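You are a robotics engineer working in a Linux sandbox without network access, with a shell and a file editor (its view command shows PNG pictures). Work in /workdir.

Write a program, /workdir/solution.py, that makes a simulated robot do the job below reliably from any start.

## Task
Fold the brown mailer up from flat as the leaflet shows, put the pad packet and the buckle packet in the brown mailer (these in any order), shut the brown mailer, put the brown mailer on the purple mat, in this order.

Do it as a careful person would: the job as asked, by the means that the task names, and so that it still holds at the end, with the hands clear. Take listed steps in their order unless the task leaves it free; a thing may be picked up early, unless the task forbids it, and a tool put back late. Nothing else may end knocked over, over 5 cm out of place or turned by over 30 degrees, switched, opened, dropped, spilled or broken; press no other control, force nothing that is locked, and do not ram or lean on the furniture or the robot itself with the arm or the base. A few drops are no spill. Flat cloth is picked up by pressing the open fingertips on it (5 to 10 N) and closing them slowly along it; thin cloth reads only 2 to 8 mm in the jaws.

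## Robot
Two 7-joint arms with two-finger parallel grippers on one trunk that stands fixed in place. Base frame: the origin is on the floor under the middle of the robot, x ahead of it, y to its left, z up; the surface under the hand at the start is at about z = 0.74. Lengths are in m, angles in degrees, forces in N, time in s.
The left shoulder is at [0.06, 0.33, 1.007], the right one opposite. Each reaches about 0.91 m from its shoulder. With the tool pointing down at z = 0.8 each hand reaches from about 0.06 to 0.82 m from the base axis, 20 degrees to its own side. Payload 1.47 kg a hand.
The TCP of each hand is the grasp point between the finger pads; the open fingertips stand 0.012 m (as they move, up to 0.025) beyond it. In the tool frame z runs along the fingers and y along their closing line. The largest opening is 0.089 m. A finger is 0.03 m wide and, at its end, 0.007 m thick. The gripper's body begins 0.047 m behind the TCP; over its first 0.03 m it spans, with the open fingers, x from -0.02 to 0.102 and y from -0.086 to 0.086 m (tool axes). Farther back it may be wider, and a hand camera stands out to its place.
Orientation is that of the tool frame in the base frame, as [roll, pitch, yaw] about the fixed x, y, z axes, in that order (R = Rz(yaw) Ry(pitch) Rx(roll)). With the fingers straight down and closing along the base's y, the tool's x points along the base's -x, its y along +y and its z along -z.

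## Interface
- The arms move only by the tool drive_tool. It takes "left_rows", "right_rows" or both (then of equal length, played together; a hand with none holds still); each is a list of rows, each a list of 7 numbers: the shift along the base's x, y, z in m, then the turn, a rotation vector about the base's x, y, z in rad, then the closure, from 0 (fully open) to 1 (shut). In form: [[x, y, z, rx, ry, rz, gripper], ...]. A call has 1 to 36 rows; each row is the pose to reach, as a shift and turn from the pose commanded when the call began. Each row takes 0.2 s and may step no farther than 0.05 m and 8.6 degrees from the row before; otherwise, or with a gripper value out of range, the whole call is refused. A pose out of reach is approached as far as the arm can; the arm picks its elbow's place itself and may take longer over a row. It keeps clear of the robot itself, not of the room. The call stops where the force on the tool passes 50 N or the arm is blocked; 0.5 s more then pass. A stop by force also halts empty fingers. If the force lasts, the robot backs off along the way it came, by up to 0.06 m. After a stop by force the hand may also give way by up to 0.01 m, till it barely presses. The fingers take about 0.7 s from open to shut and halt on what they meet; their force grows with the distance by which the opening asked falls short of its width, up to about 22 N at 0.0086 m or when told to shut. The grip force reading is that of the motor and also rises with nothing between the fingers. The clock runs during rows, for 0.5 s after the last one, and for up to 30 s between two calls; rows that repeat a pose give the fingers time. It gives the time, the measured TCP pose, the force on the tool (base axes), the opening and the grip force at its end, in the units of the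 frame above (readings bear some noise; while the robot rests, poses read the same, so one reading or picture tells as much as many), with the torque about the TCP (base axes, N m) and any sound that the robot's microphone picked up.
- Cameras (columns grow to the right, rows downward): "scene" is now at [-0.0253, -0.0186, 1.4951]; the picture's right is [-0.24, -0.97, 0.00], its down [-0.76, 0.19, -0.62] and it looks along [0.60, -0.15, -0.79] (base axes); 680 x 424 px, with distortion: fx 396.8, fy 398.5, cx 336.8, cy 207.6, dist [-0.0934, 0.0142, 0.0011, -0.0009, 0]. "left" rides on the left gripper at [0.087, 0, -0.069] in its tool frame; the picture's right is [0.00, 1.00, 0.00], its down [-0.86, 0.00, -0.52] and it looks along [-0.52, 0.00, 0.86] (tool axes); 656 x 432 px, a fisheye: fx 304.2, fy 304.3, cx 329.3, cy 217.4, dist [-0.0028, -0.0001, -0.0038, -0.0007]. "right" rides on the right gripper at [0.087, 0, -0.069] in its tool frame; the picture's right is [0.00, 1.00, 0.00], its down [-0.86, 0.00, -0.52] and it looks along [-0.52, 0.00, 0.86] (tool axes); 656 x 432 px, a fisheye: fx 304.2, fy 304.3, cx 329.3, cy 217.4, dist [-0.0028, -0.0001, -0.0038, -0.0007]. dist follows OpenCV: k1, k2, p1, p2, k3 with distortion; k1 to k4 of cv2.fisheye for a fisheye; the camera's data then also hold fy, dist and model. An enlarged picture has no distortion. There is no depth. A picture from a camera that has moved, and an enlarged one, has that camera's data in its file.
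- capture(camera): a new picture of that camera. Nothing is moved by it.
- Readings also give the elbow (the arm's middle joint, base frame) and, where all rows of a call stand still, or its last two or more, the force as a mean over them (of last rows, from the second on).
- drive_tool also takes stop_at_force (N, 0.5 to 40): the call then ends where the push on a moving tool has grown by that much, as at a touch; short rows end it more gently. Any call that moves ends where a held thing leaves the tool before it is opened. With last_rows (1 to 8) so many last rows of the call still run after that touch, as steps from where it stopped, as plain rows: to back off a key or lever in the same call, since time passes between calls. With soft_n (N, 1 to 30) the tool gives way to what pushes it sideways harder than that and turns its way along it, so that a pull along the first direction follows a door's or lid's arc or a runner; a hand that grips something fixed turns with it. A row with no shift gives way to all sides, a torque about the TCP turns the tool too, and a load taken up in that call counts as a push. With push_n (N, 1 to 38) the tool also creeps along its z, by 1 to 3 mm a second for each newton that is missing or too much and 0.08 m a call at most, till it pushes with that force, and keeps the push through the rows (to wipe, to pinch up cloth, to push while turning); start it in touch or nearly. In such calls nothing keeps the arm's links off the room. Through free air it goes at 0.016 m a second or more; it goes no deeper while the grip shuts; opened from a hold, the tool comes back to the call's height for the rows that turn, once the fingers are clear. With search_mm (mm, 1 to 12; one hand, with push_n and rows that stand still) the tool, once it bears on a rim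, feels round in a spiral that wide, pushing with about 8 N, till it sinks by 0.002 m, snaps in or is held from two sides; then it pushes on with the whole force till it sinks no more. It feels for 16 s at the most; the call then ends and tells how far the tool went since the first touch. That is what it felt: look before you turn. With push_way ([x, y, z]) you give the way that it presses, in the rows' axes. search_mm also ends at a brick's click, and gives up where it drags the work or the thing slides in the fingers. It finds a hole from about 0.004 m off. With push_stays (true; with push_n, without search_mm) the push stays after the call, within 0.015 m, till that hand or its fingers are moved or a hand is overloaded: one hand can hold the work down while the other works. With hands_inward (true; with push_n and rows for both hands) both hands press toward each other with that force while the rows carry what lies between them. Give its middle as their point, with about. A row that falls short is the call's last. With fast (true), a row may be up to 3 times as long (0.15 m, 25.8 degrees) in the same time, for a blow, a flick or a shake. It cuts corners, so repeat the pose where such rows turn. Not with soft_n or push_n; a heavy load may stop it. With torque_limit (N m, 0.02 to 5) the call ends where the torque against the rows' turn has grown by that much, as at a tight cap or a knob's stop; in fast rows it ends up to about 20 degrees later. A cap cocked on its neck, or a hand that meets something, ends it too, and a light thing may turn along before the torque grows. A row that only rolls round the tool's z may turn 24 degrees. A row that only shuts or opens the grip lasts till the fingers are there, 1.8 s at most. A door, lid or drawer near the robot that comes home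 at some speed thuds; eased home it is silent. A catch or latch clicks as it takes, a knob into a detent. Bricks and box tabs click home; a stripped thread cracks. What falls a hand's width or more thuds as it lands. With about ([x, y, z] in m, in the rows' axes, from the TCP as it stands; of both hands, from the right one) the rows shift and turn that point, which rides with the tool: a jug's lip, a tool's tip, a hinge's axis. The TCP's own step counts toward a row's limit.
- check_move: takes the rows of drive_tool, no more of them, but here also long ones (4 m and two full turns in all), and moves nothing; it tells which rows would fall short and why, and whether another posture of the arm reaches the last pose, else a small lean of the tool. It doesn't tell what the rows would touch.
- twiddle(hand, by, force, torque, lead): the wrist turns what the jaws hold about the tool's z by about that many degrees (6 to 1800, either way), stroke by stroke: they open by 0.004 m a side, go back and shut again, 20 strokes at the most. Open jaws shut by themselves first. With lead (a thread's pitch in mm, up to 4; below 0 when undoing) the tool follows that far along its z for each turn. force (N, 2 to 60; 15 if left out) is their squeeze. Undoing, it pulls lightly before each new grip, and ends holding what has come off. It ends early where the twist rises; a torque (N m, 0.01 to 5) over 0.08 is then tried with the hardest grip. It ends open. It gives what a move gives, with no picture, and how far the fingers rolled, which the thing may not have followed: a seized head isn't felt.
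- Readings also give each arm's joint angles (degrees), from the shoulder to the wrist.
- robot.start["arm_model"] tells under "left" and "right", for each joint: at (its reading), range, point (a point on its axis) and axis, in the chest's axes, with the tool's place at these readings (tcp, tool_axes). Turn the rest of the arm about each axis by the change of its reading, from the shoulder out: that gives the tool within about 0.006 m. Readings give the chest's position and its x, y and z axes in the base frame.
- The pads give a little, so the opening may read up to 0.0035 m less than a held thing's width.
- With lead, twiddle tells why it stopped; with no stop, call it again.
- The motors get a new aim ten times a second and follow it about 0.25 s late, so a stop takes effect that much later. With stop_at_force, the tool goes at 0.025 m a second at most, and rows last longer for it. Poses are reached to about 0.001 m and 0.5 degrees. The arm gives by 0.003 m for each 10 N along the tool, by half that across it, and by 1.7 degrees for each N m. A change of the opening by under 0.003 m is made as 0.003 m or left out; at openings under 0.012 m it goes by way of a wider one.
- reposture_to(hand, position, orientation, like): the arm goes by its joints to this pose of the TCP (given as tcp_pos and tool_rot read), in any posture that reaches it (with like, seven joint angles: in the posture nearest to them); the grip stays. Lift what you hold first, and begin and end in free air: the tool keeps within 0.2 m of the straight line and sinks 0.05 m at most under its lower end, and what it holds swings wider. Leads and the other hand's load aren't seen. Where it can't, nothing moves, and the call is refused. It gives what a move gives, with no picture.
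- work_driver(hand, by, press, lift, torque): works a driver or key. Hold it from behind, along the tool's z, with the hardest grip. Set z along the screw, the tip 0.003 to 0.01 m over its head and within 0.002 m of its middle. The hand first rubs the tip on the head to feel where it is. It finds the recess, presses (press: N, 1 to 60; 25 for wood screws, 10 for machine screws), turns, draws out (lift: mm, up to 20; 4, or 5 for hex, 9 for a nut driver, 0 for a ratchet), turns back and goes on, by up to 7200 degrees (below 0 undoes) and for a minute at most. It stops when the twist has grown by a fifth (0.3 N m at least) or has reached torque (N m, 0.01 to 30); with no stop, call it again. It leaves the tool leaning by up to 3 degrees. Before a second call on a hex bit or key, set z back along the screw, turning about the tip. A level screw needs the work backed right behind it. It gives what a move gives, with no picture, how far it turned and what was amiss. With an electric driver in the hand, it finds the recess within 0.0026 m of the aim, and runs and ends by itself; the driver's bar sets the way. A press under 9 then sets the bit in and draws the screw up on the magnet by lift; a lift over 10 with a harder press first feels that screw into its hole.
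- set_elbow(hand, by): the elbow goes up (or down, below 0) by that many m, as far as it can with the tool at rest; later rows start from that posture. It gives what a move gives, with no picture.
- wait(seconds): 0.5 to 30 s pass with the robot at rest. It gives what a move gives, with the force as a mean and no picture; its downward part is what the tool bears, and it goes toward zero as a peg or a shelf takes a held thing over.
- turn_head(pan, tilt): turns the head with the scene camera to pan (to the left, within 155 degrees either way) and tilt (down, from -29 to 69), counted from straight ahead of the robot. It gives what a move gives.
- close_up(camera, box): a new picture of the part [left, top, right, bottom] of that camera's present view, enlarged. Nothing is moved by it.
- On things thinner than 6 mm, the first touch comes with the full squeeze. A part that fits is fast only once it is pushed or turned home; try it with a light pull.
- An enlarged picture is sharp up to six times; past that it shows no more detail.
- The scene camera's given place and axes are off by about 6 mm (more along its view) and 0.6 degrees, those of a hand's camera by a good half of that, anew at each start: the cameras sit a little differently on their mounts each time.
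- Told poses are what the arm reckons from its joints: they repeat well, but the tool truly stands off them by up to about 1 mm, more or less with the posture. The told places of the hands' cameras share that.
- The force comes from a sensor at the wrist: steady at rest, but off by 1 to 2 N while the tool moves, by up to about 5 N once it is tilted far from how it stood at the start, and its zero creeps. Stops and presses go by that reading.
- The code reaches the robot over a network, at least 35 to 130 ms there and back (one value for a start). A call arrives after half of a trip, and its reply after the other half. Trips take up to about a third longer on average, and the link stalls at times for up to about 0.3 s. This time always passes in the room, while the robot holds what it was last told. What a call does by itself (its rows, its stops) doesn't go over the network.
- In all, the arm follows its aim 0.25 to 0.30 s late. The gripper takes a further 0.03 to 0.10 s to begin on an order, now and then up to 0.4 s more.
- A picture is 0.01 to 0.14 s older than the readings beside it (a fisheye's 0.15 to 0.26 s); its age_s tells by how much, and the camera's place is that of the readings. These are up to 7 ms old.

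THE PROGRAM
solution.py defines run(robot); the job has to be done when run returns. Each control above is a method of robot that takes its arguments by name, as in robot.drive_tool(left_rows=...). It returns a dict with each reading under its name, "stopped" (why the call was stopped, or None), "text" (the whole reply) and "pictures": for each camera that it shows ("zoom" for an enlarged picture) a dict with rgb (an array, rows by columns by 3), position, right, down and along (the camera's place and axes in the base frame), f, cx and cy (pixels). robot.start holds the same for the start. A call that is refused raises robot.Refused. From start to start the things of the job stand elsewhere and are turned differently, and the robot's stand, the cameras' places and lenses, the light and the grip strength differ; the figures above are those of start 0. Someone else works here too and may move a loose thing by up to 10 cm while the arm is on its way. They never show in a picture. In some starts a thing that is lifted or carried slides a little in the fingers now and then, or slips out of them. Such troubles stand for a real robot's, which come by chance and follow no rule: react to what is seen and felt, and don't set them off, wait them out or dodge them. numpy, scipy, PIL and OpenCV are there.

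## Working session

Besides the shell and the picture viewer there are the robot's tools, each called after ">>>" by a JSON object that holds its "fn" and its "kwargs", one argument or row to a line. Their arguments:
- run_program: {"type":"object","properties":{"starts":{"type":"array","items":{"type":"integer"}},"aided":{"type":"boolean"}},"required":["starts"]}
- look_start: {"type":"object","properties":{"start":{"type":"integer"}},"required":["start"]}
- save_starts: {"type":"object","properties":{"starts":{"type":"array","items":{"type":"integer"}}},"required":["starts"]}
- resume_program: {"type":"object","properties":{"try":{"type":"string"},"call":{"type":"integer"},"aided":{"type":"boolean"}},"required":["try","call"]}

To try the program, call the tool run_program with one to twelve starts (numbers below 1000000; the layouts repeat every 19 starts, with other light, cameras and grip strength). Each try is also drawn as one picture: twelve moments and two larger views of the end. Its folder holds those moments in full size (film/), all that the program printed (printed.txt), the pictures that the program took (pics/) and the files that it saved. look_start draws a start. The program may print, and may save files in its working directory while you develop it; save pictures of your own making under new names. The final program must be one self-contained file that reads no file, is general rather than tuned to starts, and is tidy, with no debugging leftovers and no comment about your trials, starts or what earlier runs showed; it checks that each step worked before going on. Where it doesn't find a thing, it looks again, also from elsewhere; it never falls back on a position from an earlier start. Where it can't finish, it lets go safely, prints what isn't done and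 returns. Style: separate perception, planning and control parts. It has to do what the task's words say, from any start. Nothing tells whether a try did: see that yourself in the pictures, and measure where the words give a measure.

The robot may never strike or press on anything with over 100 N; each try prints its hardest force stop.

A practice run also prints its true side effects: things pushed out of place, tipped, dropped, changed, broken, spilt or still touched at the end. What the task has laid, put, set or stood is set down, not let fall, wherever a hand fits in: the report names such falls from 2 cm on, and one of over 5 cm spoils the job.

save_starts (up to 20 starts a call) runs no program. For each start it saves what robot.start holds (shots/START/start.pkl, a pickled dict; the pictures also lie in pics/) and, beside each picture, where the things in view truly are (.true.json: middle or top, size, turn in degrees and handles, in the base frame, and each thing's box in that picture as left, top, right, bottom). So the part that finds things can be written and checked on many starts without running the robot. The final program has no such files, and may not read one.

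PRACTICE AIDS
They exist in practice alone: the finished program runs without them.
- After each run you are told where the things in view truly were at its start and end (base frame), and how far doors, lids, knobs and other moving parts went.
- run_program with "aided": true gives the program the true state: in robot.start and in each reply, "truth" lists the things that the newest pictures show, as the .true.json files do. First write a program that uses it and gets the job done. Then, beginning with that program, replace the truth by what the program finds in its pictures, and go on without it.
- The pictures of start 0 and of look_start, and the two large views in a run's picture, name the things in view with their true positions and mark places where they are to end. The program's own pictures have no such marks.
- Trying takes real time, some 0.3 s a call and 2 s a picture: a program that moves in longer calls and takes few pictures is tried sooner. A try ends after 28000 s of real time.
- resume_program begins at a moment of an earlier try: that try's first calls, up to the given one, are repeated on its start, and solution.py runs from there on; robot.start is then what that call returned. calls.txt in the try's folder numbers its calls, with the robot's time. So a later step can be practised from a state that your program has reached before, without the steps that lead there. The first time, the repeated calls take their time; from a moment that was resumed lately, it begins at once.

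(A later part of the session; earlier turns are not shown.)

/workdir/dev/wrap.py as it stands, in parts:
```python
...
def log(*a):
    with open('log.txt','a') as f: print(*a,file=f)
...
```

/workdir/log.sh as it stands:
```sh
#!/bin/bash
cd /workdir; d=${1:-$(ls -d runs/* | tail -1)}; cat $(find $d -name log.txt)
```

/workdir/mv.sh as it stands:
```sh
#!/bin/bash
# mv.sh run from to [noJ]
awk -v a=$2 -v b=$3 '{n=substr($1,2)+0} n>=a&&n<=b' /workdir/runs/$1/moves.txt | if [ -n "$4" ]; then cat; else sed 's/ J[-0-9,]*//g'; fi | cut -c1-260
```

>>> {"fn": "run_program", "kwargs": {
  "starts": [8,9,3,7,13,17,18,1],
  "aided": true
}}

```text
start 8: the program ran to its end; ended at 580 s after 284 calls; force stops 0; side effects: none; picture: runs/060_start8/film.png
truly, at the start (base frame, m): brown mailer middle [0.43, -0.156, 0.742], turned -60.0 degrees; pad packet middle [0.345, 0.15, 0.748], turned 4.0 degrees; brown mailer inside top [0.434, -0.154, 0.743], turned -60.0 degrees; buckle packet middle [0.55, 0.197, 0.748], turned -36.0 degrees; purple mat top [0.47, -0.45, 0.742], turned -90.0 degrees; brown mailer right inner wall middle [0.52, -0.311, 0.743], turned to 0.0 degrees (shut 90.0, open 0.0); brown mailer right wall top middle [0.505, -0.285, 0.743], turned to 0.0 degrees (shut 90.0, open 0.0); brown mailer right outer wall middle [0.489, -0.257, 0.742], turned to 1.1 degrees (shut 90.0, open 0.0); brown mailer right front ear middle [0.416, -0.288, 0.742], turned to -0.0 degrees (shut 90.0, open 0.0); brown mailer left lid wing middle [0.518, 0.008, 0.742], turned to 0.0 degrees (shut 90.0, open 0.0); brown mailer left back ear middle [0.444, -0.024, 0.742], turned to 0.0 degrees (shut 90.0, open 0.0); brown mailer right back ear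 middle [0.552, -0.209, 0.742], turned to -0.0 degrees (shut 90.0, open 0.0); brown mailer left inner wall middle [0.34, 0.0, 0.742], turned to 0.0 degrees (shut 90.0, open 0.0); brown mailer left wall top middle [0.355, -0.027, 0.742], turned to 0.0 degrees (shut 90.0, open 0.0); brown mailer left outer wall middle [0.371, -0.055, 0.742], turned to 0.0 degrees (shut 90.0, open 0.0); brown mailer lid middle [0.567, -0.076, 0.742], turned to -0.0 degrees (shut 90.0, open 0.0)
truly, at the end (base frame, m): brown mailer middle [0.29, -0.169, 0.741], turned -54.0 degrees; pad packet middle [0.453, 0.297, 0.748], turned 5.0 degrees; brown mailer inside top [0.293, -0.167, 0.743], turned -54.0 degrees; buckle packet middle [0.572, 0.247, 0.748], turned -36.0 degrees; purple mat top [0.47, -0.45, 0.742], turned -90.0 degrees; brown mailer right lid wing middle [0.386, -0.22, 0.849], turned to 0.4 degrees (shut 90.0, open 0.0); brown mailer tuck flap middle [0.327, -0.142, 0.923], turned to 1.3 degrees (shut 90.0, open 0.0); brown mailer right wall top middle [0.339, -0.239, 0.798], turned to 92.6 degrees (shut 90.0, open 0.0); brown mailer lid middle [0.33, -0.141, 0.848], turned to 1.4 degrees (shut 90.0, open 0.0); brown mailer right back ear middle [0.363, -0.222, 0.768], turned to 89.4 degrees (shut 90.0, open 0.0); brown mailer right outer wall middle [0.341, -0.241, 0.77], turned to 89.5 degrees (shut 90.0, open 0.0); brown mailer right inner wall middle [0.337, -0.235, 0.771], turned to 86.6 degrees (shut 90.0, open 0.0); brown mailer right front ear middle [0.315, -0.255, 0.769], turned to 89.4 degrees (shut 90.0, open 0.0); brown mailer back wall middle [0.331, -0.139, 0.77], turned to 90.5 degrees (shut 90.0, open 0.0); brown mailer front wall middle [0.248, -0.199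, 0.77], turned to 89.4 degrees (shut 90.0, open 0.0); brown mailer left lid wing middle [0.273, -0.061, 0.849], turned to 1.4 degrees (shut 90.0, open 0.0)
truly, parts that move: brown mailer right inner wall turns from 90 (shut) to 0 (open) degrees: 0 at the start, 0 to 119.8 on the way, 86.6 at the end; brown mailer right wall top turns from 90 (shut) to 0 (open) degrees: 0 at the start, 0 to 94 on the way, 92.6 at the end; brown mailer right outer wall turns from 90 (shut) to 0 (open) degrees: 1.1 at the start, 0 to 90.7 on the way, 89.5 at the end; brown mailer right front ear turns from 90 (shut) to 0 (open) degrees: -0 at the start, -60.6 to 160.3 on the way, 89.4 at the end; brown mailer left lid wing turns from 90 (shut) to 0 (open) degrees: 0 at the start, -5.3 to 1.4 on the way, 1.4 at the end; brown mailer left back ear turns from 90 (shut) to 0 (open) degrees: 0 at the start, -56.3 to 156.5 on the way, 89.4 at the end; brown mailer right back ear turns from 90 (shut) to 0 (open) degrees: -0 at the start, -56.3 to 152.5 on the way, 89.4 at the end; brown mailer left inner wall turns from 90 (shut) to 0 (open) degrees: 0 at the start, -0.1 to 111.8 on the way, 85.1 at the end

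start 9: the program ran to its end; ended at 521 s after 258 calls; force stops 0; side effects: none; picture: runs/060_start9/film.png
truly, at the start (base frame, m): brown mailer middle [0.458, -0.076, 0.741], turned -19.0 degrees; pad packet middle [0.355, 0.307, 0.748], turned 22.0 degrees; brown mailer inside top [0.46, -0.072, 0.743], turned -19.0 degrees; buckle packet middle [0.64, 0.28, 0.748], turned 134.0 degrees; purple mat top [0.47, -0.35, 0.742], turned -90.0 degrees; brown mailer left lid wing middle [0.418, 0.106, 0.741], turned to 0.0 degrees (shut 90.0, open 0.0); brown mailer front wall middle [0.432, -0.151, 0.741], turned to 0.0 degrees (shut 90.0, open 0.0); brown mailer tuck flap middle [0.535, 0.144, 0.741], turned to -0.0 degrees (shut 90.0, open 0.0); brown mailer lid middle [0.51, 0.074, 0.741], turned to -0.0 degrees (shut 90.0, open 0.0); brown mailer left front ear middle [0.331, -0.115, 0.741], turned to -0.0 degrees (shut 90.0, open 0.0); brown mailer right front ear middle [0.534, -0.186, 0.741], turned to -0.0 degrees (shut 90.0, open 0.0); brown mailer left back ear middle [0.383, 0.034, 0.741], turned to 0.0 degrees (shut 90.0, open 0.0); brown mailer back wall middle [0.485, 0.0, 0.741], turned to -0.0 degrees (shut 90.0, open 0.0); brown mailer left outer wall middle [0.348, -0.038, 0.741], turned to -0.0 degrees (shut 90.0, open 0.0); brown mailer right outer wall middle [0.569, -0.115, 0.741], turned to -0.0 degrees (shut 90.0, open 0.0); brown mailer left wall top middle [0.318, -0.027, 0.741], turned to -0.0 degrees (shut 90.0, open 0.0)
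truly, at the end (base frame, m): brown mailer middle [0.315, -0.183, 0.742], turned -48.0 degrees; pad packet middle [0.355, 0.307, 0.748], turned 22.0 degrees; brown mailer inside top [0.318, -0.181, 0.743], turned -48.0 degrees; buckle packet middle [0.64, 0.279, 0.748], turned 134.0 degrees; purple mat top [0.47, -0.35, 0.742], turned -90.0 degrees; brown mailer right lid wing middle [0.416, -0.224, 0.849], turned to 0.4 degrees (shut 90.0, open 0.0); brown mailer tuck flap middle [0.348, -0.153, 0.923], turned to -0.7 degrees (shut 90.0, open 0.0); brown mailer right wall top middle [0.372, -0.247, 0.798], turned to 92.7 degrees (shut 90.0, open 0.0); brown mailer lid middle [0.35, -0.151, 0.848], turned to 1.4 degrees (shut 90.0, open 0.0); brown mailer right back ear middle [0.393, -0.227, 0.768], turned to 89.5 degrees (shut 90.0, open 0.0); brown mailer right outer wall middle [0.374, -0.249, 0.77], turned to 89.5 degrees (shut 90.0, open 0.0); brown mailer right inner wall middle [0.369, -0.244, 0.771], turned to 86.6 degrees (shut 90.0, open 0.0); brown mailer right front ear middle [0.35, -0.266, 0.769], turned to 89.4 degrees (shut 90.0, open 0.0); brown mailer back wall middle [0.352, -0.149, 0.77], turned to 91.3 degrees (shut 90.0, open 0.0); brown mailer front wall middle [0.276, -0.218, 0.77], turned to 89.4 degrees (shut 90.0, open 0.0); brown mailer left lid wing middle [0.284, -0.079, 0.849], turned to 1.4 degrees (shut 90.0, open 0.0)
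truly, parts that move: brown mailer left lid wing turns from 90 (shut) to 0 (open) degrees: 0 at the start, -4.8 to 1.4 on the way, 1.4 at the end; brown mailer front wall turns from 90 (shut) to 0 (open) degrees: 0 at the start, -0.2 to 156.2 on the way, 89.4 at the end; brown mailer tuck flap turns from 90 (shut) to 0 (open) degrees: -0 at the start, -0.7 to 0.5 on the way, -0.7 at the end; brown mailer lid turns from 90 (shut) to 0 (open) degrees: -0 at the start, -6.5 to 13.5 on the way, 1.4 at the end; brown mailer left front ear turns from 90 (shut) to 0 (open) degrees: -0 at the start, -62.7 to 160.7 on the way, 89.4 at the end; brown mailer right front ear turns from 90 (shut) to 0 (open) degrees: -0 at the start, -62.7 to 159.8 on the way, 89.4 at the end; brown mailer left back ear turns from 90 (shut) to 0 (open) degrees: 0 at the start, -55.7 to 156.3 on the way, 89.5 at the end; brown mailer back wall turns from 90 (shut) to 0 (open) degrees: -0 at the start, -0 to 156.5 on the way, 91.3 at the end

start 3: the program ran to its end; ended at 189 s after 99 calls; force stops 0; side effects: spares box is still touched; picture: runs/060_start3/film.png
truly, at the start (base frame, m): brown mailer middle [0.482, -0.086, 0.742], turned -94.0 degrees; pad packet middle [0.478, 0.319, 0.748], turned -126.0 degrees; brown mailer inside top [0.486, -0.086, 0.743], turned -94.0 degrees; buckle packet middle [0.668, 0.158, 0.748], turned -56.0 degrees; purple mat top [0.57, -0.4, 0.742], turned -90.0 degrees; brown mailer right front ear middle [0.395, -0.187, 0.742], turned to -0.0 degrees (shut 90.0, open 0.0); brown mailer right outer wall middle [0.473, -0.202, 0.742], turned to 1.0 degrees (shut 90.0, open 0.0); brown mailer right wall top middle [0.471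, -0.234, 0.743], turned to 0.1 degrees (shut 90.0, open 0.0); brown mailer left inner wall middle [0.494, 0.094, 0.742], turned to -0.0 degrees (shut 90.0, open 0.0); brown mailer front wall middle [0.402, -0.08, 0.742], turned to 0.0 degrees (shut 90.0, open 0.0); brown mailer left wall top middle [0.492, 0.063, 0.742], turned to -0.0 degrees (shut 90.0, open 0.0); brown mailer right inner wall middle [0.469, -0.265, 0.743], turned to 0.0 degrees (shut 90.0, open 0.0); brown mailer left front ear middle [0.411, 0.027, 0.742], turned to 0.0 degrees (shut 90.0, open 0.0); brown mailer left outer wall middle [0.49, 0.031, 0.742], turned to 0.1 degrees (shut 90.0, open 0.0); brown mailer right back ear middle [0.552, -0.198, 0.742], turned to -0.0 degrees (shut 90.0, open 0.0); brown mailer back wall middle [0.561, -0.091, 0.742], turned to -0.0 degrees (shut 90.0, open 0.0)
truly, at the end (base frame, m): brown mailer middle [0.485, -0.004, 0.741], turned -94.0 degrees; pad packet middle [0.478, 0.319, 0.748], turned -126.0 degrees; brown mailer inside top [0.489, -0.004, 0.743], turned -94.0 degrees; buckle packet middle [0.661, 0.247, 0.748], turned -57.0 degrees; purple mat top [0.57, -0.4, 0.742], turned -90.0 degrees; brown mailer front wall middle [0.433, 0.0, 0.77], turned to 87.8 degrees (shut 90.0, open 0.0); brown mailer back wall middle [0.565, -0.009, 0.742], turned to 1.6 degrees (shut 90.0, open 0.0); brown mailer left outer wall middle [0.493, 0.113, 0.742], turned to 0.5 degrees (shut 90.0, open 0.0); brown mailer left front ear middle [0.43, 0.105, 0.768], turned to -25.0 degrees (shut 90.0, open 0.0); brown mailer right lid wing middle [0.637, -0.111, 0.744], turned to 0.4 degrees (shut 90.0, open 0.0); brown mailer left back ear middle [0.571, 0.098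, 0.742], turned to 0.2 degrees (shut 90.0, open 0.0); brown mailer left wall top middle [0.495, 0.145, 0.742], turned to -0.0 degrees (shut 90.0, open 0.0); brown mailer right back ear middle [0.557, -0.116, 0.742], turned to 0.2 degrees (shut 90.0, open 0.0); brown mailer right front ear middle [0.417, -0.105, 0.768], turned to -25.0 degrees (shut 90.0, open 0.0); brown mailer right outer wall middle [0.478, -0.121, 0.742], turned to 0.1 degrees (shut 90.0, open 0.0); brown mailer lid middle [0.643, -0.014, 0.743], turned to -1.2 degrees (shut 90.0, open 0.0)
truly, parts that move: brown mailer right front ear turns from 90 (shut) to 0 (open) degrees: -0 at the start, -52.6 to -0 on the way, -25 at the end; brown mailer right outer wall turns from 90 (shut) to 0 (open) degrees: 1 at the start, -0 to 1 on the way, 0.1 at the end; brown mailer right wall top turns from 90 (shut) to 0 (open) degrees: 0.1 at the start, 0.1 to 0.1 on the way, 0.1 at the end; brown mailer left inner wall turns from 90 (shut) to 0 (open) degrees: -0 at the start, -0 to -0 on the way, -0 at the end; brown mailer front wall turns from 90 (shut) to 0 (open) degrees: 0 at the start, 0 to 153.2 on the way, 87.8 at the end; brown mailer left wall top turns from 90 (shut) to 0 (open) degrees: -0 at the start, -0 to -0 on the way, -0 at the end; brown mailer right inner wall turns from 90 (shut) to 0 (open) degrees: 0 at the start, 0 to 0 on the way, 0 at the end; brown mailer left front ear turns from 90 (shut) to 0 (open) degrees: 0 at the start, -52.6 to 0 on the way, -25 at the end

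start 7: the program ran to its end; ended at 559 s after 273 calls; force stops 0; side effects: none; picture: runs/060_start7/film.png
truly, at the start (base frame, m): brown mailer middle [0.567, -0.083, 0.741], turned -63.0 degrees; pad packet middle [0.835, 0.209, 0.748], turned -152.0 degrees; brown mailer inside top [0.571, -0.081, 0.743], turned -63.0 degrees; buckle packet middle [0.601, 0.33, 0.748], turned -140.0 degrees; purple mat top [0.62, -0.45, 0.742], turned -90.0 degrees; brown mailer front wall middle [0.496, -0.119, 0.741], turned to 0.0 degrees (shut 90.0, open 0.0); lamp box middle [0.51, 0.671, 0.761], turned -3.0 degrees; brown mailer right front ear middle [0.546, -0.214, 0.741], turned to -0.0 degrees (shut 90.0, open 0.0); brown mailer left front ear middle [0.448, -0.023, 0.741], turned to -0.0 degrees (shut 90.0, open 0.0); pad box middle [0.51, 0.759, 0.756], turned -2.0 degrees; brown mailer right outer wall middle [0.62, -0.187, 0.741], turned to -0.0 degrees (shut 90.0, open 0.0); brown mailer left outer wall middle [0.514, 0.021, 0.741], turned to -0.0 degrees (shut 90.0, open 0.0); brown mailer right wall top middle [0.635, -0.215, 0.741], turned to -0.0 degrees (shut 90.0, open 0.0); brown mailer left wall top middle [0.499, 0.049, 0.741], turned to -0.0 degrees (shut 90.0, open 0.0); header sign middle [0.69, 0.695, 0.785], turned 0.0 degrees; brown mailer right inner wall middle [0.649, -0.243, 0.741], turned to -0.0 degrees (shut 90.0, open 0.0)
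truly, at the end (base frame, m): brown mailer middle [0.395, -0.086, 0.741], turned -45.0 degrees; pad packet middle [0.659, 0.276, 0.748], turned -155.0 degrees; brown mailer inside top [0.398, -0.083, 0.743], turned -45.0 degrees; buckle packet middle [0.425, -0.112, 0.751], turned -134.0 degrees; purple mat top [0.62, -0.45, 0.742], turned -90.0 degrees; brown mailer right lid wing middle [0.5, -0.119, 0.849], turned to 0.4 degrees (shut 90.0, open 0.0); brown mailer right wall top middle [0.456, -0.146, 0.798], turned to 92.5 degrees (shut 90.0, open 0.0); brown mailer right outer wall middle [0.458, -0.148, 0.77], turned to 89.5 degrees (shut 90.0, open 0.0); brown mailer right inner wall middle [0.453, -0.143, 0.771], turned to 86.8 degrees (shut 90.0, open 0.0); brown mailer tuck flap middle [0.428, -0.052, 0.923], turned to 1.4 degrees (shut 90.0, open 0.0); brown mailer lid middle [0.43, -0.05, 0.848], turned to 1.5 degrees (shut 90.0, open 0.0); brown mailer front wall middle [0.359, -0.123, 0.77], turned to 89.4 degrees (shut 90.0, open 0.0); brown mailer left lid wing middle [0.36, 0.018, 0.849], turned to 1.2 degrees (shut 90.0, open 0.0); brown mailer back wall middle [0.431, -0.049, 0.77], turned to 90.1 degrees (shut 90.0, open 0.0); brown mailer left wall top middle [0.334, -0.026, 0.798], turned to 93.8 degrees (shut 90.0, open 0.0); brown mailer left front ear middle [0.314, -0.047, 0.769], turned to 89.4 degrees (shut 90.0, open 0.0)
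truly, parts that move: brown mailer front wall turns from 90 (shut) to 0 (open) degrees: 0 at the start, -1 to 156.1 on the way, 89.4 at the end; brown mailer right front ear turns from 90 (shut) to 0 (open) degrees: -0 at the start, -62.3 to 159.4 on the way, 89.4 at the end; brown mailer left front ear turns from 90 (shut) to 0 (open) degrees: -0 at the start, -62.3 to 159.6 on the way, 89.4 at the end; brown mailer right outer wall turns from 90 (shut) to 0 (open) degrees: -0 at the start, -0 to 90.6 on the way, 89.5 at the end; brown mailer left outer wall turns from 90 (shut) to 0 (open) degrees: -0 at the start, -0.1 to 90.6 on the way, 89.5 at the end; brown mailer right wall top turns from 90 (shut) to 0 (open) degrees: -0 at the start, -0 to 94 on the way, 92.5 at the end; brown mailer left wall top turns from 90 (shut) to 0 (open) degrees: -0 at the start, -0.6 to 94.1 on the way, 93.8 at the end; brown mailer right inner wall turns from 90 (shut) to 0 (open) degrees: -0 at the start, -0 to 121.6 on the way, 86.8 at the end

start 13: the program ran to its end; ended at 685 s after 318 calls; force stops 0; side effects: none; picture: runs/060_start13/film.png
truly, at the start (base frame, m): brown mailer middle [0.478, -0.043, 0.741], turned -170.0 degrees; pad packet middle [0.414, 0.207, 0.748], turned -100.0 degrees; brown mailer inside top [0.479, -0.047, 0.743], turned -170.0 degrees; buckle packet middle [0.575, 0.192, 0.748], turned -61.0 degrees; purple mat top [0.52, -0.45, 0.742], turned -90.0 degrees; lamp box middle [0.41, 0.671, 0.761], turned -3.0 degrees; header sign middle [0.59, 0.695, 0.785], turned 0.0 degrees; brown mailer lid middle [0.505, -0.199, 0.741], turned to -0.0 degrees (shut 90.0, open 0.0); pad box middle [0.41, 0.759, 0.756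], turned -2.0 degrees; brown mailer tuck flap middle [0.518, -0.273, 0.741], turned to -0.0 degrees (shut 90.0, open 0.0); brown mailer back wall middle [0.492, -0.122, 0.741], turned to -0.0 degrees (shut 90.0, open 0.0); brown mailer right lid wing middle [0.409, -0.216, 0.741], turned to 0.0 degrees (shut 90.0, open 0.0); brown mailer left lid wing middle [0.602, -0.183, 0.741], turned to 0.0 degrees (shut 90.0, open 0.0); brown mailer right back ear middle [0.386, -0.138, 0.741], turned to 0.0 degrees (shut 90.0, open 0.0); brown mailer left back ear middle [0.598, -0.102, 0.741], turned to 0.0 degrees (shut 90.0, open 0.0); brown mailer right outer wall middle [0.363, -0.063, 0.741], turned to -0.0 degrees (shut 90.0, open 0.0)
truly, at the end (base frame, m): brown mailer middle [0.342, -0.197, 0.741], turned -42.0 degrees; pad packet middle [0.455, 0.286, 0.748], turned -100.0 degrees; brown mailer inside top [0.345, -0.194, 0.743], turned -42.0 degrees; buckle packet middle [0.597, 0.27, 0.748], turned -65.0 degrees; purple mat top [0.52, -0.45, 0.742], turned -90.0 degrees; brown mailer right lid wing middle [0.447, -0.227, 0.849], turned to 5.9 degrees (shut 90.0, open 0.0); brown mailer tuck flap middle [0.375, -0.161, 0.923], turned to 0.3 degrees (shut 90.0, open 0.0); brown mailer lid middle [0.376, -0.16, 0.848], turned to 0.3 degrees (shut 90.0, open 0.0); brown mailer right wall top middle [0.405, -0.254, 0.798], turned to 94.1 degrees (shut 90.0, open 0.0); brown mailer right outer wall middle [0.408, -0.256, 0.77], turned to 89.5 degrees (shut 90.0, open 0.0); brown mailer right back ear middle [0.425, -0.233, 0.768], turned to 89.4 degrees (shut 90.0, open 0.0); brown mailer right inner wall middle [0.403, -0.252, 0.77], turned to 85.2 degrees (shut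 90.0, open 0.0); brown mailer right front ear middle [0.386, -0.276, 0.769], turned to 89.4 degrees (shut 90.0, open 0.0); brown mailer back wall middle [0.377, -0.159, 0.77], turned to 90.7 degrees (shut 90.0, open 0.0); brown mailer front wall middle [0.308, -0.235, 0.77], turned to 89.8 degrees (shut 90.0, open 0.0); brown mailer left lid wing middle [0.303, -0.095, 0.849], turned to 1.4 degrees (shut 90.0, open 0.0)
truly, parts that move: brown mailer lid turns from 90 (shut) to 0 (open) degrees: -0 at the start, -13.4 to 13.4 on the way, 0.3 at the end; brown mailer tuck flap turns from 90 (shut) to 0 (open) degrees: -0 at the start, -0 to 0.4 on the way, 0.3 at the end; brown mailer back wall turns from 90 (shut) to 0 (open) degrees: -0 at the start, -0 to 161.4 on the way, 90.7 at the end; brown mailer right lid wing turns from 90 (shut) to 0 (open) degrees: 0 at the start, -1.3 to 5.9 on the way, 5.9 at the end; brown mailer left lid wing turns from 90 (shut) to 0 (open) degrees: 0 at the start, -4.6 to 1.4 on the way, 1.4 at the end; brown mailer right back ear turns from 90 (shut) to 0 (open) degrees: 0 at the start, -74.4 to 153 on the way, 89.4 at the end; brown mailer left back ear turns from 90 (shut) to 0 (open) degrees: 0 at the start, -74.4 to 157.6 on the way, 89.4 at the end; brown mailer right outer wall turns from 90 (shut) to 0 (open) degrees: -0 at the start, -0.1 to 90.4 on the way, 89.5 at the end

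start 17: the program ran to its end; ended at 569 s after 292 calls; force stops 0; side effects: none; picture: runs/060_start17/film.png
truly, at the start (base frame, m): brown mailer middle [0.422, 0.023, 0.741], turned -113.0 degrees; pad packet middle [0.326, 0.306, 0.748], turned 27.0 degrees; brown mailer inside top [0.426, 0.022, 0.743], turned -113.0 degrees; buckle packet middle [0.641, 0.149, 0.748], turned -164.0 degrees; purple mat top [0.47, -0.4, 0.742], turned -90.0 degrees; brown mailer left inner wall middle [0.492, 0.189, 0.741], turned to -0.0 degrees (shut 90.0, open 0.0); brown mailer left wall top middle [0.48, 0.16, 0.741], turned to -0.0 degrees (shut 90.0, open 0.0); brown mailer left front ear middle [0.391, 0.153, 0.741], turned to -0.0 degrees (shut 90.0, open 0.0); brown mailer right back ear middle [0.453, -0.106, 0.741], turned to 0.0 degrees (shut 90.0, open 0.0); brown mailer left outer wall middle [0.467, 0.131, 0.741], turned to -0.0 degrees (shut 90.0, open 0.0); brown mailer right wall top middle [0.364, -0.114, 0.741], turned to -0.0 degrees (shut 90.0, open 0.0); brown mailer right inner wall middle [0.352, -0.143, 0.741], turned to -0.0 degrees (shut 90.0, open 0.0); brown mailer right outer wall middle [0.377, -0.085, 0.741], turned to -0.0 degrees (shut 90.0, open 0.0); brown mailer right lid wing middle [0.53, -0.129, 0.741], turned to 0.0 degrees (shut 90.0, open 0.0); brown mailer back wall middle [0.496, -0.008, 0.741], turned to -0.0 degrees (shut 90.0, open 0.0); brown mailer left back ear middle [0.536, 0.092, 0.741], turned to 0.0 degrees (shut 90.0, open 0.0)
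truly, at the end (base frame, m): brown mailer middle [0.323, -0.192, 0.741], turned -44.0 degrees; pad packet middle [0.326, 0.306, 0.748], turned 27.0 degrees; brown mailer inside top [0.326, -0.189, 0.743], turned -44.0 degrees; buckle packet middle [0.642, 0.235, 0.748], turned -162.0 degrees; purple mat top [0.47, -0.4, 0.742], turned -90.0 degrees; brown mailer right lid wing middle [0.428, -0.224, 0.849], turned to 0.5 degrees (shut 90.0, open 0.0); brown mailer tuck flap middle [0.355, -0.158, 0.923], turned to 0.3 degrees (shut 90.0, open 0.0); brown mailer right wall top middle [0.385, -0.251, 0.798], turned to 93.2 degrees (shut 90.0, open 0.0); brown mailer lid middle [0.357, -0.156, 0.848], turned to 1.0 degrees (shut 90.0, open 0.0); brown mailer right back ear middle [0.404, -0.23, 0.768], turned to 89.4 degrees (shut 90.0, open 0.0); brown mailer right outer wall middle [0.387, -0.253, 0.77], turned to 89.5 degrees (shut 90.0, open 0.0); brown mailer right inner wall middle [0.382, -0.248, 0.77], turned to 86.1 degrees (shut 90.0, open 0.0); brown mailer right front ear middle [0.364, -0.272, 0.769], turned to 89.4 degrees (shut 90.0, open 0.0); brown mailer back wall middle [0.358, -0.155, 0.77], turned to 90.8 degrees (shut 90.0, open 0.0); brown mailer front wall middle [0.287, -0.229, 0.77], turned to 89.5 degrees (shut 90.0, open 0.0); brown mailer left lid wing middle [0.286, -0.089, 0.849], turned to 1.4 degrees (shut 90.0, open 0.0)
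truly, parts that move: brown mailer left inner wall turns from 90 (shut) to 0 (open) degrees: -0 at the start, -0 to 110.5 on the way, 85.3 at the end; brown mailer left wall top turns from 90 (shut) to 0 (open) degrees: -0 at the start, -0.6 to 94.2 on the way, 93.9 at the end; brown mailer left front ear turns from 90 (shut) to 0 (open) degrees: -0 at the start, -61.7 to 158.1 on the way, 89.4 at the end; brown mailer right back ear turns from 90 (shut) to 0 (open) degrees: 0 at the start, -52.2 to 154.5 on the way, 89.4 at the end; brown mailer left outer wall turns from 90 (shut) to 0 (open) degrees: -0 at the start, -0.1 to 90.5 on the way, 89.5 at the end; brown mailer right wall top turns from 90 (shut) to 0 (open) degrees: -0 at the start, -0 to 94.7 on the way, 93.2 at the end; brown mailer right inner wall turns from 90 (shut) to 0 (open) degrees: -0 at the start, -0 to 118.6 on the way, 86.1 at the end; brown mailer right outer wall turns from 90 (shut) to 0 (open) degrees: -0 at the start, -0 to 90.4 on the way, 89.5 at the end

start 18: the program ran to its end; ended at 570 s after 280 calls; force stops 0; side effects: none; picture: runs/060_start18/film.png
truly, at the start (base frame, m): brown mailer middle [0.606, -0.087, 0.741], turned 136.0 degrees; pad packet middle [0.736, 0.1, 0.748], turned 164.0 degrees; brown mailer inside top [0.603, -0.09, 0.743], turned 136.0 degrees; buckle packet middle [0.585, 0.179, 0.748], turned -152.0 degrees; purple mat top [0.57, -0.45, 0.742], turned -90.0 degrees; brown mailer right inner wall middle [0.476, 0.037, 0.741], turned to -0.0 degrees (shut 90.0, open 0.0); brown mailer right wall top middle [0.498, 0.016, 0.741], turned to -0.0 degrees (shut 90.0, open 0.0); brown mailer tuck flap middle [0.445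, -0.255, 0.741], turned to -0.0 degrees (shut 90.0, open 0.0); brown mailer right lid wing middle [0.425, -0.134, 0.741], turned to 0.0 degrees (shut 90.0, open 0.0); brown mailer lid middle [0.496, -0.201, 0.741], turned to -0.0 degrees (shut 90.0, open 0.0); brown mailer right front ear middle [0.582, 0.044, 0.741], turned to -0.0 degrees (shut 90.0, open 0.0); brown mailer right outer wall middle [0.521, -0.006, 0.741], turned to -0.0 degrees (shut 90.0, open 0.0); brown mailer right back ear middle [0.474, -0.069, 0.741], turned to 0.0 degrees (shut 90.0, open 0.0); brown mailer back wall middle [0.55, -0.145, 0.741], turned to -0.0 degrees (shut 90.0, open 0.0); brown mailer left lid wing middle [0.567, -0.269, 0.741], turned to 0.0 degrees (shut 90.0, open 0.0); brown mailer left back ear middle [0.629, -0.218, 0.741], turned to 0.0 degrees (shut 90.0, open 0.0)
truly, at the end (base frame, m): brown mailer middle [0.403, -0.173, 0.741], turned 1.0 degrees; pad packet middle [0.661, 0.259, 0.748], turned 165.0 degrees; brown mailer inside top [0.403, -0.169, 0.743], turned 1.0 degrees; buckle packet middle [0.441, -0.17, 0.751], turned 91.0 degrees; purple mat top [0.57, -0.45, 0.742], turned -90.0 degrees; brown mailer tuck flap middle [0.402, -0.128, 0.923], turned to 1.5 degrees (shut 90.0, open 0.0); brown mailer lid middle [0.402, -0.124, 0.848], turned to 1.5 degrees (shut 90.0, open 0.0); brown mailer right wall top middle [0.488, -0.172, 0.798], turned to 92.5 degrees (shut 90.0, open 0.0); brown mailer right lid wing middle [0.5, -0.123, 0.849], turned to 0.4 degrees (shut 90.0, open 0.0); brown mailer front wall middle [0.403, -0.225, 0.77], turned to 89.4 degrees (shut 90.0, open 0.0); brown mailer right front ear middle [0.488, -0.202, 0.769], turned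 to 89.4 degrees (shut 90.0, open 0.0); brown mailer right inner wall middle [0.484, -0.172, 0.771], turned to 86.7 degrees (shut 90.0, open 0.0); brown mailer right outer wall middle [0.491, -0.172, 0.77], turned to 89.5 degrees (shut 90.0, open 0.0); brown mailer left wall top middle [0.318, -0.174, 0.798], turned to 92.3 degrees (shut 90.0, open 0.0); brown mailer left lid wing middle [0.305, -0.126, 0.849], turned to 1.3 degrees (shut 90.0, open 0.0); brown mailer left front ear middle [0.318, -0.203, 0.769], turned to 89.4 degrees (shut 90.0, open 0.0)
truly, parts that move: brown mailer right inner wall turns from 90 (shut) to 0 (open) degrees: -0 at the start, -0 to 122.5 on the way, 86.7 at the end; brown mailer right wall top turns from 90 (shut) to 0 (open) degrees: -0 at the start, -0 to 94.1 on the way, 92.5 at the end; brown mailer tuck flap turns from 90 (shut) to 0 (open) degrees: -0 at the start, -0 to 1.8 on the way, 1.5 at the end; brown mailer right lid wing turns from 90 (shut) to 0 (open) degrees: 0 at the start, 0 to 1.4 on the way, 0.4 at the end; brown mailer lid turns from 90 (shut) to 0 (open) degrees: -0 at the start, -3.2 to 13.8 on the way, 1.5 at the end; brown mailer right front ear turns from 90 (shut) to 0 (open) degrees: -0 at the start, -60.8 to 157.3 on the way, 89.4 at the end; brown mailer right outer wall turns from 90 (shut) to 0 (open) degrees: -0 at the start, -0 to 90.7 on the way, 89.5 at the end; brown mailer right back ear turns from 90 (shut) to 0 (open) degrees: 0 at the start, -45.2 to 155.3 on the way, 89.4 at the end

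start 1: the program ran to its end; ended at 653 s after 322 calls; force stops 0; side effects: spares box right roll is still touched; picture: runs/060_start1/film.png
truly, at the start (base frame, m): brown mailer middle [0.477, -0.129, 0.741], turned -97.0 degrees; pad packet middle [0.698, 0.091, 0.748], turned 61.0 degrees; brown mailer inside top [0.481, -0.129, 0.743], turned -97.0 degrees; buckle packet middle [0.773, 0.2, 0.748], turned 101.0 degrees; purple mat top [0.57, -0.45, 0.742], turned -90.0 degrees; lamp box middle [0.46, 0.671, 0.761], turned -3.0 degrees; brown mailer right back ear middle [0.541, -0.245, 0.741], turned to 0.0 degrees (shut 90.0, open 0.0); brown mailer right lid wing middle [0.622, -0.246, 0.741], turned to 0.0 degrees (shut 90.0, open 0.0); header sign middle [0.64, 0.695, 0.785], turned 0.0 degrees; pad box middle [0.46, 0.759, 0.756], turned -2.0 degrees; brown mailer right wall top middle [0.458, -0.276, 0.741], turned to -0.0 degrees (shut 90.0, open 0.0); brown mailer right outer wall middle [0.462, -0.245, 0.741], turned to -0.0 degrees (shut 90.0, open 0.0); brown mailer right inner wall middle [0.454, -0.307, 0.741], turned to -0.0 degrees (shut 90.0, open 0.0); brown mailer back wall middle [0.556, -0.139, 0.741], turned to -0.0 degrees (shut 90.0, open 0.0); brown mailer lid middle [0.634, -0.149, 0.741], turned to -0.0 degrees (shut 90.0, open 0.0); brown mailer right front ear middle [0.385, -0.225, 0.741], turned to -0.0 degrees (shut 90.0, open 0.0)
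truly, at the end (base frame, m): brown mailer middle [0.484, -0.001, 0.741], turned -93.0 degrees; pad packet middle [0.488, 0.026, 0.751], turned -3.0 degrees; brown mailer inside top [0.488, -0.001, 0.743], turned -93.0 degrees; buckle packet middle [0.485, -0.04, 0.751], turned -3.0 degrees; brown mailer right wall top middle [0.48, -0.085, 0.798], turned to 91.7 degrees (shut 90.0, open 0.0); brown mailer right outer wall middle [0.479, -0.088, 0.77], turned to 90.4 degrees (shut 90.0, open 0.0); brown mailer right inner wall middle [0.48, -0.081, 0.771], turned to 87.6 degrees (shut 90.0, open 0.0); brown mailer right front ear middle [0.45, -0.084, 0.769], turned to 90.1 degrees (shut 90.0, open 0.0); brown mailer right lid wing middle [0.512, -0.08, 0.849], turned to 88.5 degrees (shut 90.0, open 0.0); brown mailer tuck flap middle [0.515, -0.002, 0.907], turned to 71.8 degrees (shut 90.0, open 0.0); brown mailer lid middle [0.537, -0.003, 0.848], turned to -1.2 degrees (shut 90.0, open 0.0); brown mailer front wall middle [0.432, 0.002, 0.77], turned to 89.7 degrees (shut 90.0, open 0.0); brown mailer back wall middle [0.535, -0.003, 0.77], turned to 89.6 degrees (shut 90.0, open 0.0); brown mailer left lid wing middle [0.52, 0.075, 0.849], turned to 88.4 degrees (shut 90.0, open 0.0); brown mailer left wall top middle [0.488, 0.085, 0.798], turned to 90.9 degrees (shut 90.0, open 0.0); brown mailer left inner wall middle [0.488, 0.081, 0.771], turned to 88.4 degrees (shut 90.0, open 0.0)
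truly, parts that move: brown mailer right back ear turns from 90 (shut) to 0 (open) degrees: 0 at the start, -52.4 to 154.4 on the way, 90 at the end; brown mailer right lid wing turns from 90 (shut) to 0 (open) degrees: 0 at the start, -8.3 to 154.1 on the way, 88.5 at the end; brown mailer right wall top turns from 90 (shut) to 0 (open) degrees: -0 at the start, -0 to 94.4 on the way, 91.7 at the end; brown mailer right outer wall turns from 90 (shut) to 0 (open) degrees: -0 at the start, -0 to 90.8 on the way, 90.4 at the end; brown mailer right inner wall turns from 90 (shut) to 0 (open) degrees: -0 at the start, -0 to 119.6 on the way, 87.6 at the end; brown mailer back wall turns from 90 (shut) to 0 (open) degrees: -0 at the start, -0 to 155.6 on the way, 89.6 at the end; brown mailer lid turns from 90 (shut) to 0 (open) degrees: -0 at the start, -4.3 to 13.6 on the way, -1.2 at the end; brown mailer right front ear turns from 90 (shut) to 0 (open) degrees: -0 at the start, -57.1 to 158.7 on the way, 90.1 at the end
```

```bash
cd /workdir; cat > sum.sh <<'E'
#!/bin/bash
for d in /workdir/runs/$1_*; do echo "== $(basename $d)"; ./log.sh $d | awk '/^#/{s=$0;next} /HITCH|FAIL|GIVEUP|File|out of reach|thud|stopped/{if(s!=""){print s;s=""}; print} END{print s}' | cut -c1-${2:-210}; done
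E
chmod +x sum.sh; ./sum.sh 060
```

```text
== 060_start1
#160 t=347 real=754 square the walls
  #169 HITCH the walls lean outward
#305 t=622 real=1299 shut the lid
  #313 ['shut'] ['left hand out of reach, approached as far as the arm can: row 6 (row 6: the arm is stretched; short by 0.011 m and 0.0 degrees)']
  #313 HITCH a pose is out of reach
  #322 ['shut'] ['left hand out of reach, approached as far as the arm can: row 5 (row 5: the arm is stretched; short by 0.011 m and 0.0 degrees)']
  #322 HITCH a pose is out of reach
GIVEUP a pose is out of reach

== 060_start13
#0 t=0 real=0 lay the blank out
  #47 HITCH the blank does not slide
#102 t=244 real=593 fold the back wall up
  #136 HITCH the back wall does not stand
#198 t=465 real=1007 roll the left wall over
  #214 ['roll_side'] ['stopped in row 8 (left hand): the held thing left the tool; the commanded pose is now the measured one']
#276 t=604 real=1322 put the buckle packet in
  #289 ['set_down', 'pack'] ["stopped in row 3 (left hand): the force on the tool changed by as much as was asked; the commanded pose now lies on the row's line, as far along as the tool got"]
  #295 TRACK FAIL 0.696 err -74.2,98.7,-18.3
  #297 HITCH the mailer is not where it was
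  #310 ['set_down', 'pack'] ["stopped in row 10 (left hand): the force on the tool changed by as much as was asked; the commanded pose now lies on the row's line, as far along as the tool got"]
  #316 TRACK FAIL 0.957 err -123.9,46.9,-33.6
  #318 HITCH the mailer is not where it was
GIVEUP the mailer is not where it was

== 060_start17
#62 t=117 real=274 fold the back wall up
  #78 HITCH the pad lost the flap's edge
#246 t=477 real=990 put the buckle packet in
  #260 ['set_down', 'pack'] ["stopped in row 3 (left hand): the force on the tool changed by as much as was asked; the commanded pose now lies on the row's line, as far along as the tool got"]
  #267 TRACK FAIL 0.691 err -70.5,94.8,-13.5
  #269 HITCH the mailer is not where it was
  #283 ['set_down', 'pack'] ["stopped in row 10 (left hand): the force on the tool changed by as much as was asked; the commanded pose now lies on the row's line, as far along as the tool got"]
  #290 TRACK FAIL 0.949 err -121.5,48.0,-32.5
  #292 HITCH the mailer is not where it was
GIVEUP the mailer is not where it was

== 060_start18
#239 t=489 real=1094 put the pad packet in
  #251 ['set_down', 'pack'] ["stopped in row 4 (left hand): the force on the tool changed by as much as was asked; the commanded pose now lies on the row's line, as far along as the tool got"]
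  #257 TRACK FAIL 0.676 err -72.5,71.9,-46.7
  #259 HITCH the mailer is not where it was
  #272 ['set_down', 'pack'] ["stopped in row 5 (left hand): the force on the tool changed by as much as was asked; the commanded pose now lies on the row's line, as far along as the tool got"]
  #278 TRACK FAIL 0.906 err -102.8,-4.7,-45.3
  #280 HITCH the mailer is not where it was
GIVEUP the mailer is not where it was

== 060_start3
#62 t=120 real=305 fold the back wall up
  #78 HITCH the pad lost the flap's edge
  #99 HITCH the pad lost the flap's edge
GIVEUP the pad lost the flap's edge

== 060_start7
#226 t=473 real=976 put the pad packet in
  #232 HITCH the pad packet is not where it was
  #264 ['set_down', 'pack'] ["stopped in row 4 (left hand): the force on the tool changed by as much as was asked; the commanded pose now lies on the row's line, as far along as the tool got"]
  #271 TRACK FAIL 0.689 err -78.0,72.0,-45.2
  #273 HITCH the mailer is not where it was
GIVEUP the mailer is not where it was

== 060_start8
#0 t=0 real=0 lay the blank out
  #29 HITCH it found no way there; nothing moved
#241 t=495 real=1006 put the buckle packet in
  #254 ['set_down', 'pack'] ["stopped in row 3 (left hand): the force on the tool changed by as much as was asked; the commanded pose now lies on the row's line, as far along as the tool got"]
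  #260 TRACK FAIL 0.682 err -69.2,96.9,-13.7
  #262 HITCH the mailer is not where it was
  #275 ['set_down', 'pack'] ["stopped in row 3 (left hand): the force on the tool changed by as much as was asked; the commanded pose now lies on the row's line, as far along as the tool got"]
  #281 TRACK FAIL 0.890 err -106.3,61.9,-22.2
  #283 HITCH the mailer is not where it was
GIVEUP the mailer is not where it was

== 060_start9
#216 t=442 real=1004 put the buckle packet in
  #229 ['set_down', 'pack'] ["stopped in row 3 (left hand): the force on the tool changed by as much as was asked; the commanded pose now lies on the row's line, as far along as the tool got"]
  #235 TRACK FAIL 0.703 err -78.6,96.9,-14.9
  #237 HITCH the mailer is not where it was
  #250 ['set_down', 'pack'] ["stopped in row 3 (left hand): the force on the tool changed by as much as was asked; the commanded pose now lies on the row's line, as far along as the tool got"]
  #256 TRACK FAIL 0.906 err -102.9,53.5,-26.8
  #258 HITCH the mailer is not where it was
GIVEUP the mailer is not where it was
```

```bash
cd /workdir && ./mv.sh 060_start9 222 231 J; ./mv.sh 060_start18 246 252 J; echo; ./mv.sh 060_start3 64 100 | grep -v "press<\|stand_aside"; echo;  ./mv.sh 060_start17 71 100 | grep "crack"; echo; ./mv.sh 060_start9 60 120 | grep "crack<fold_back"
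```

```text
#222 pick<pack l -279.1,637.4,40.3 g65.5 F-0.6,-0.3,-0.1 J-16,46,34,85,-34,70,-21 | 
#224 pick<pack l -279.9,639.6,27.0 g65.5 F-0.6,-0.5,0.0 J-16,48,33,84,-34,69,-20 | 
#225 pick<pack l -280.2,640.0,5.1 g65.5 F-0.6,-0.5,0.0 J-15,50,32,84,-34,67,-19 | 
#226 pick<pack l -280.0,639.8,30.3 g39.6 F-0.5,-0.5,-0.5 J-17,47,34,84,-34,70,-19 | 
#228 pack l 38.5,4.1,88.6 g39.6 F0.4,0.6,-0.1 J-19,29,62,124,-48,31,-102 | back=90 box 81.8,375.2,19.3 buc 39.0,470.0,91.0 z93 t13
#229 set_down<pack l 38.6,3.9,86.7 g39.6 F0.6,0.3,-0.1 J-18,29,61,124,-49,30,-102 |  box 80.2,369.0,15.0
#230 set_down<pack l 38.8,3.9,88.7 g39.6 F0.6,0.1,-0.3 J-19,29,62,124,-48,31,-102 | 
#231 pack l -281.7,173.5,30.1 g39.6 F-0.8,-0.7,-0.5 J-15,46,32,84,-32,70,-20 |  buc -280.0,640.0,-136.0 z34 t0
#246 pick<pack l -261.2,660.3,27.4 g73.6 F0.3,0.0,0.0 J-7,52,23,72,-20,73,2 | 
#247 pick<pack l -261.1,660.2,4.5 g73.6 F0.2,0.5,0.3 J-7,54,22,72,-20,71,2 | 
#248 pick<pack l -260.5,660.5,30.2 g46.8 F0.1,0.3,0.1 J-7,52,22,71,-20,74,1 | 
#250 pack l -26.0,3.8,88.9 g46.8 F0.3,0.4,-0.5 J-13,24,58,120,-46,50,-109 | back=91 LC=92 box 68.9,399.8,45.3 pad -27.0,474.0,89.0 z93 t7 buc 95.0,429.0,136.0 z11 t0
#251 set_down<pack l -26.2,3.6,79.4 g46.8 F-0.3,0.1,0.8 J-12,25,56,121,-47,50,-108 | tuck=2 box 70.6,399.3,45.0
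#252 set_down<pack l -26.6,3.3,88.4 g46.8 F0.2,0.2,-0.5 J-13,24,58,121,-46,50,-109 |  buc 97.0,428.0,136.0 z11 t0

#65 hold_down<fold_back l -10.5,-7.4,82.7 g0.0 F0.2,-0.2,0.3 | 
#71 repose<fold_back r 144.9,133.0,103.6 g59.8 F0.1,0.6,-0.3 | 
#72 crack<fold_back r 84.9,173.9,11.9 g59.8 F-0.2,0.2,-0.4 | 
#73 crack<fold_back r 86.1,167.0,3.8 g61.2 F-0.9,5.6,0.8 | 
#74 crack<fold_back r 85.9,166.0,3.8 g61.2 F-0.7,5.9,0.2 |  box 4.0,487.8,-1.8
#75 crack<fold_back r 87.2,162.5,28.4 g61.2 F1.0,4.7,-0.6 | back=6 lid=5
#76 crack<fold_back r 87.9,155.8,51.1 g61.2 F1.0,5.2,-0.3 | back=13 lid=11
#77 crack<fold_back r 87.3,141.1,71.7 g59.8 F-0.6,0.5,-0.3 | back=1 lid=-1
#78 lift<crack r 87.5,140.1,100.3 g59.8 F-0.2,0.4,-0.8 | 
#79 retreat<withdraw r 104.8,145.0,189.3 g72.1 F-0.2,0.3,-0.7 | 
#81 lift<let_go l -8.3,-9.1,85.3 g0.0 F0.4,-0.1,0.2 | 
#82 let_go<withdraw l -170.1,-24.0,119.9 g0.0 F0.0,0.0,0.4 | 
#84 repose<hold_down l -78.8,-17.9,132.6 g0.0 F0.5,-0.2,-0.3 | 
#86 hold_down<fold_back l -10.0,-7.7,83.0 g0.0 F0.4,-0.1,0.3 | 
#92 repose<fold_back r 145.3,133.2,103.9 g72.1 F-0.4,0.3,-0.5 | 
#93 crack<fold_back r 84.8,173.5,11.5 g60.5 F-0.4,0.1,0.0 | 
#94 crack<fold_back r 86.0,166.3,4.0 g61.2 F-0.2,5.5,0.7 |  box 4.0,486.6,-2.9
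#95 crack<fold_back r 85.3,165.8,4.0 g61.2 F-1.2,5.3,0.8 | lid=0
#96 crack<fold_back r 86.9,161.6,28.1 g61.2 F0.3,5.1,-0.3 | back=7 lid=5
#97 crack<fold_back r 87.3,154.9,51.2 g61.2 F1.2,5.2,-0.3 | back=13 lid=11
#98 crack<fold_back r 87.3,141.0,71.7 g60.5 F-0.2,0.3,0.0 | back=2 lid=-1
#99 lift<crack r 87.6,140.7,99.9 g60.5 F0.2,-0.1,-0.7 | 

#72 crack<fold_back r 84.6,173.0,11.4 g60.0 F-0.3,-0.1,0.2 | 
#73 crack<fold_back r 85.2,166.9,4.5 g61.2 F-0.8,5.0,3.4 | 
#74 crack<fold_back r 85.2,165.8,4.5 g60.8 F-1.2,4.7,1.5 | 
#75 crack<fold_back r 86.6,162.7,28.5 g60.8 F0.3,4.9,0.1 | back=7 lid=5 box -3.5,427.6,-1.8
#76 crack<fold_back r 87.0,155.5,51.5 g61.2 F-0.6,5.6,0.0 | back=13 lid=11
#77 crack<fold_back r 87.8,141.7,71.6 g60.0 F0.3,0.2,-0.4 | back=1 lid=-1
#78 lift<crack r 88.1,141.4,100.0 g60.0 F-0.3,0.4,0.0 | 
#93 crack<fold_back r 84.8,173.7,11.9 g59.7 F-0.5,0.1,0.6 | 
#94 crack<fold_back r 85.3,167.1,4.4 g60.8 F-1.0,3.8,2.7 | 
#95 crack<fold_back r 84.7,164.7,4.4 g60.8 F-1.7,5.9,3.0 |  box -3.7,426.1,-2.9
#96 crack<fold_back r 87.0,160.9,27.5 g60.4 F-0.6,4.2,-0.2 | back=9 lid=4
#97 crack<fold_back r 87.2,153.4,50.5 g60.4 F-0.2,4.6,0.2 | back=16 lid=9
#98 crack<fold_back r 88.1,142.4,71.9 g60.8 F0.1,4.2,0.2 | back=23 lid=13 RWg=2
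#99 crack<fold_back r 89.4,128.0,90.5 g60.8 F0.0,4.8,1.2 | back=32
#100 crack<fold_back r 85.4,171.9,23.9 g59.7 F-0.3,0.1,-0.2 | back=11 lid=1

#64 crack<fold_back r 84.7,172.9,11.8 g60.5 F-0.1,0.2,-0.1 | 
#65 crack<fold_back r 85.2,166.3,3.3 g61.2 F-0.6,5.3,1.0 | 
#66 crack<fold_back r 84.9,165.5,3.5 g61.2 F-0.9,5.0,1.4 | 
#67 crack<fold_back r 86.3,162.2,28.0 g61.2 F0.4,4.3,-0.4 | back=7 lid=5
#68 crack<fold_back r 87.4,154.9,50.8 g61.2 F0.4,5.2,0.0 | back=13 lid=11
#69 crack<fold_back r 88.0,144.1,72.9 g61.7 F0.1,5.8,0.8 | back=21 lid=13 box 0.5,398.7,0.6
#70 crack<fold_back r 89.1,130.6,92.6 g61.7 F0.5,5.5,2.0 | back=30
#71 crack<fold_back r 85.0,172.0,24.9 g60.5 F0.1,0.4,0.0 | back=9 lid=-0
```

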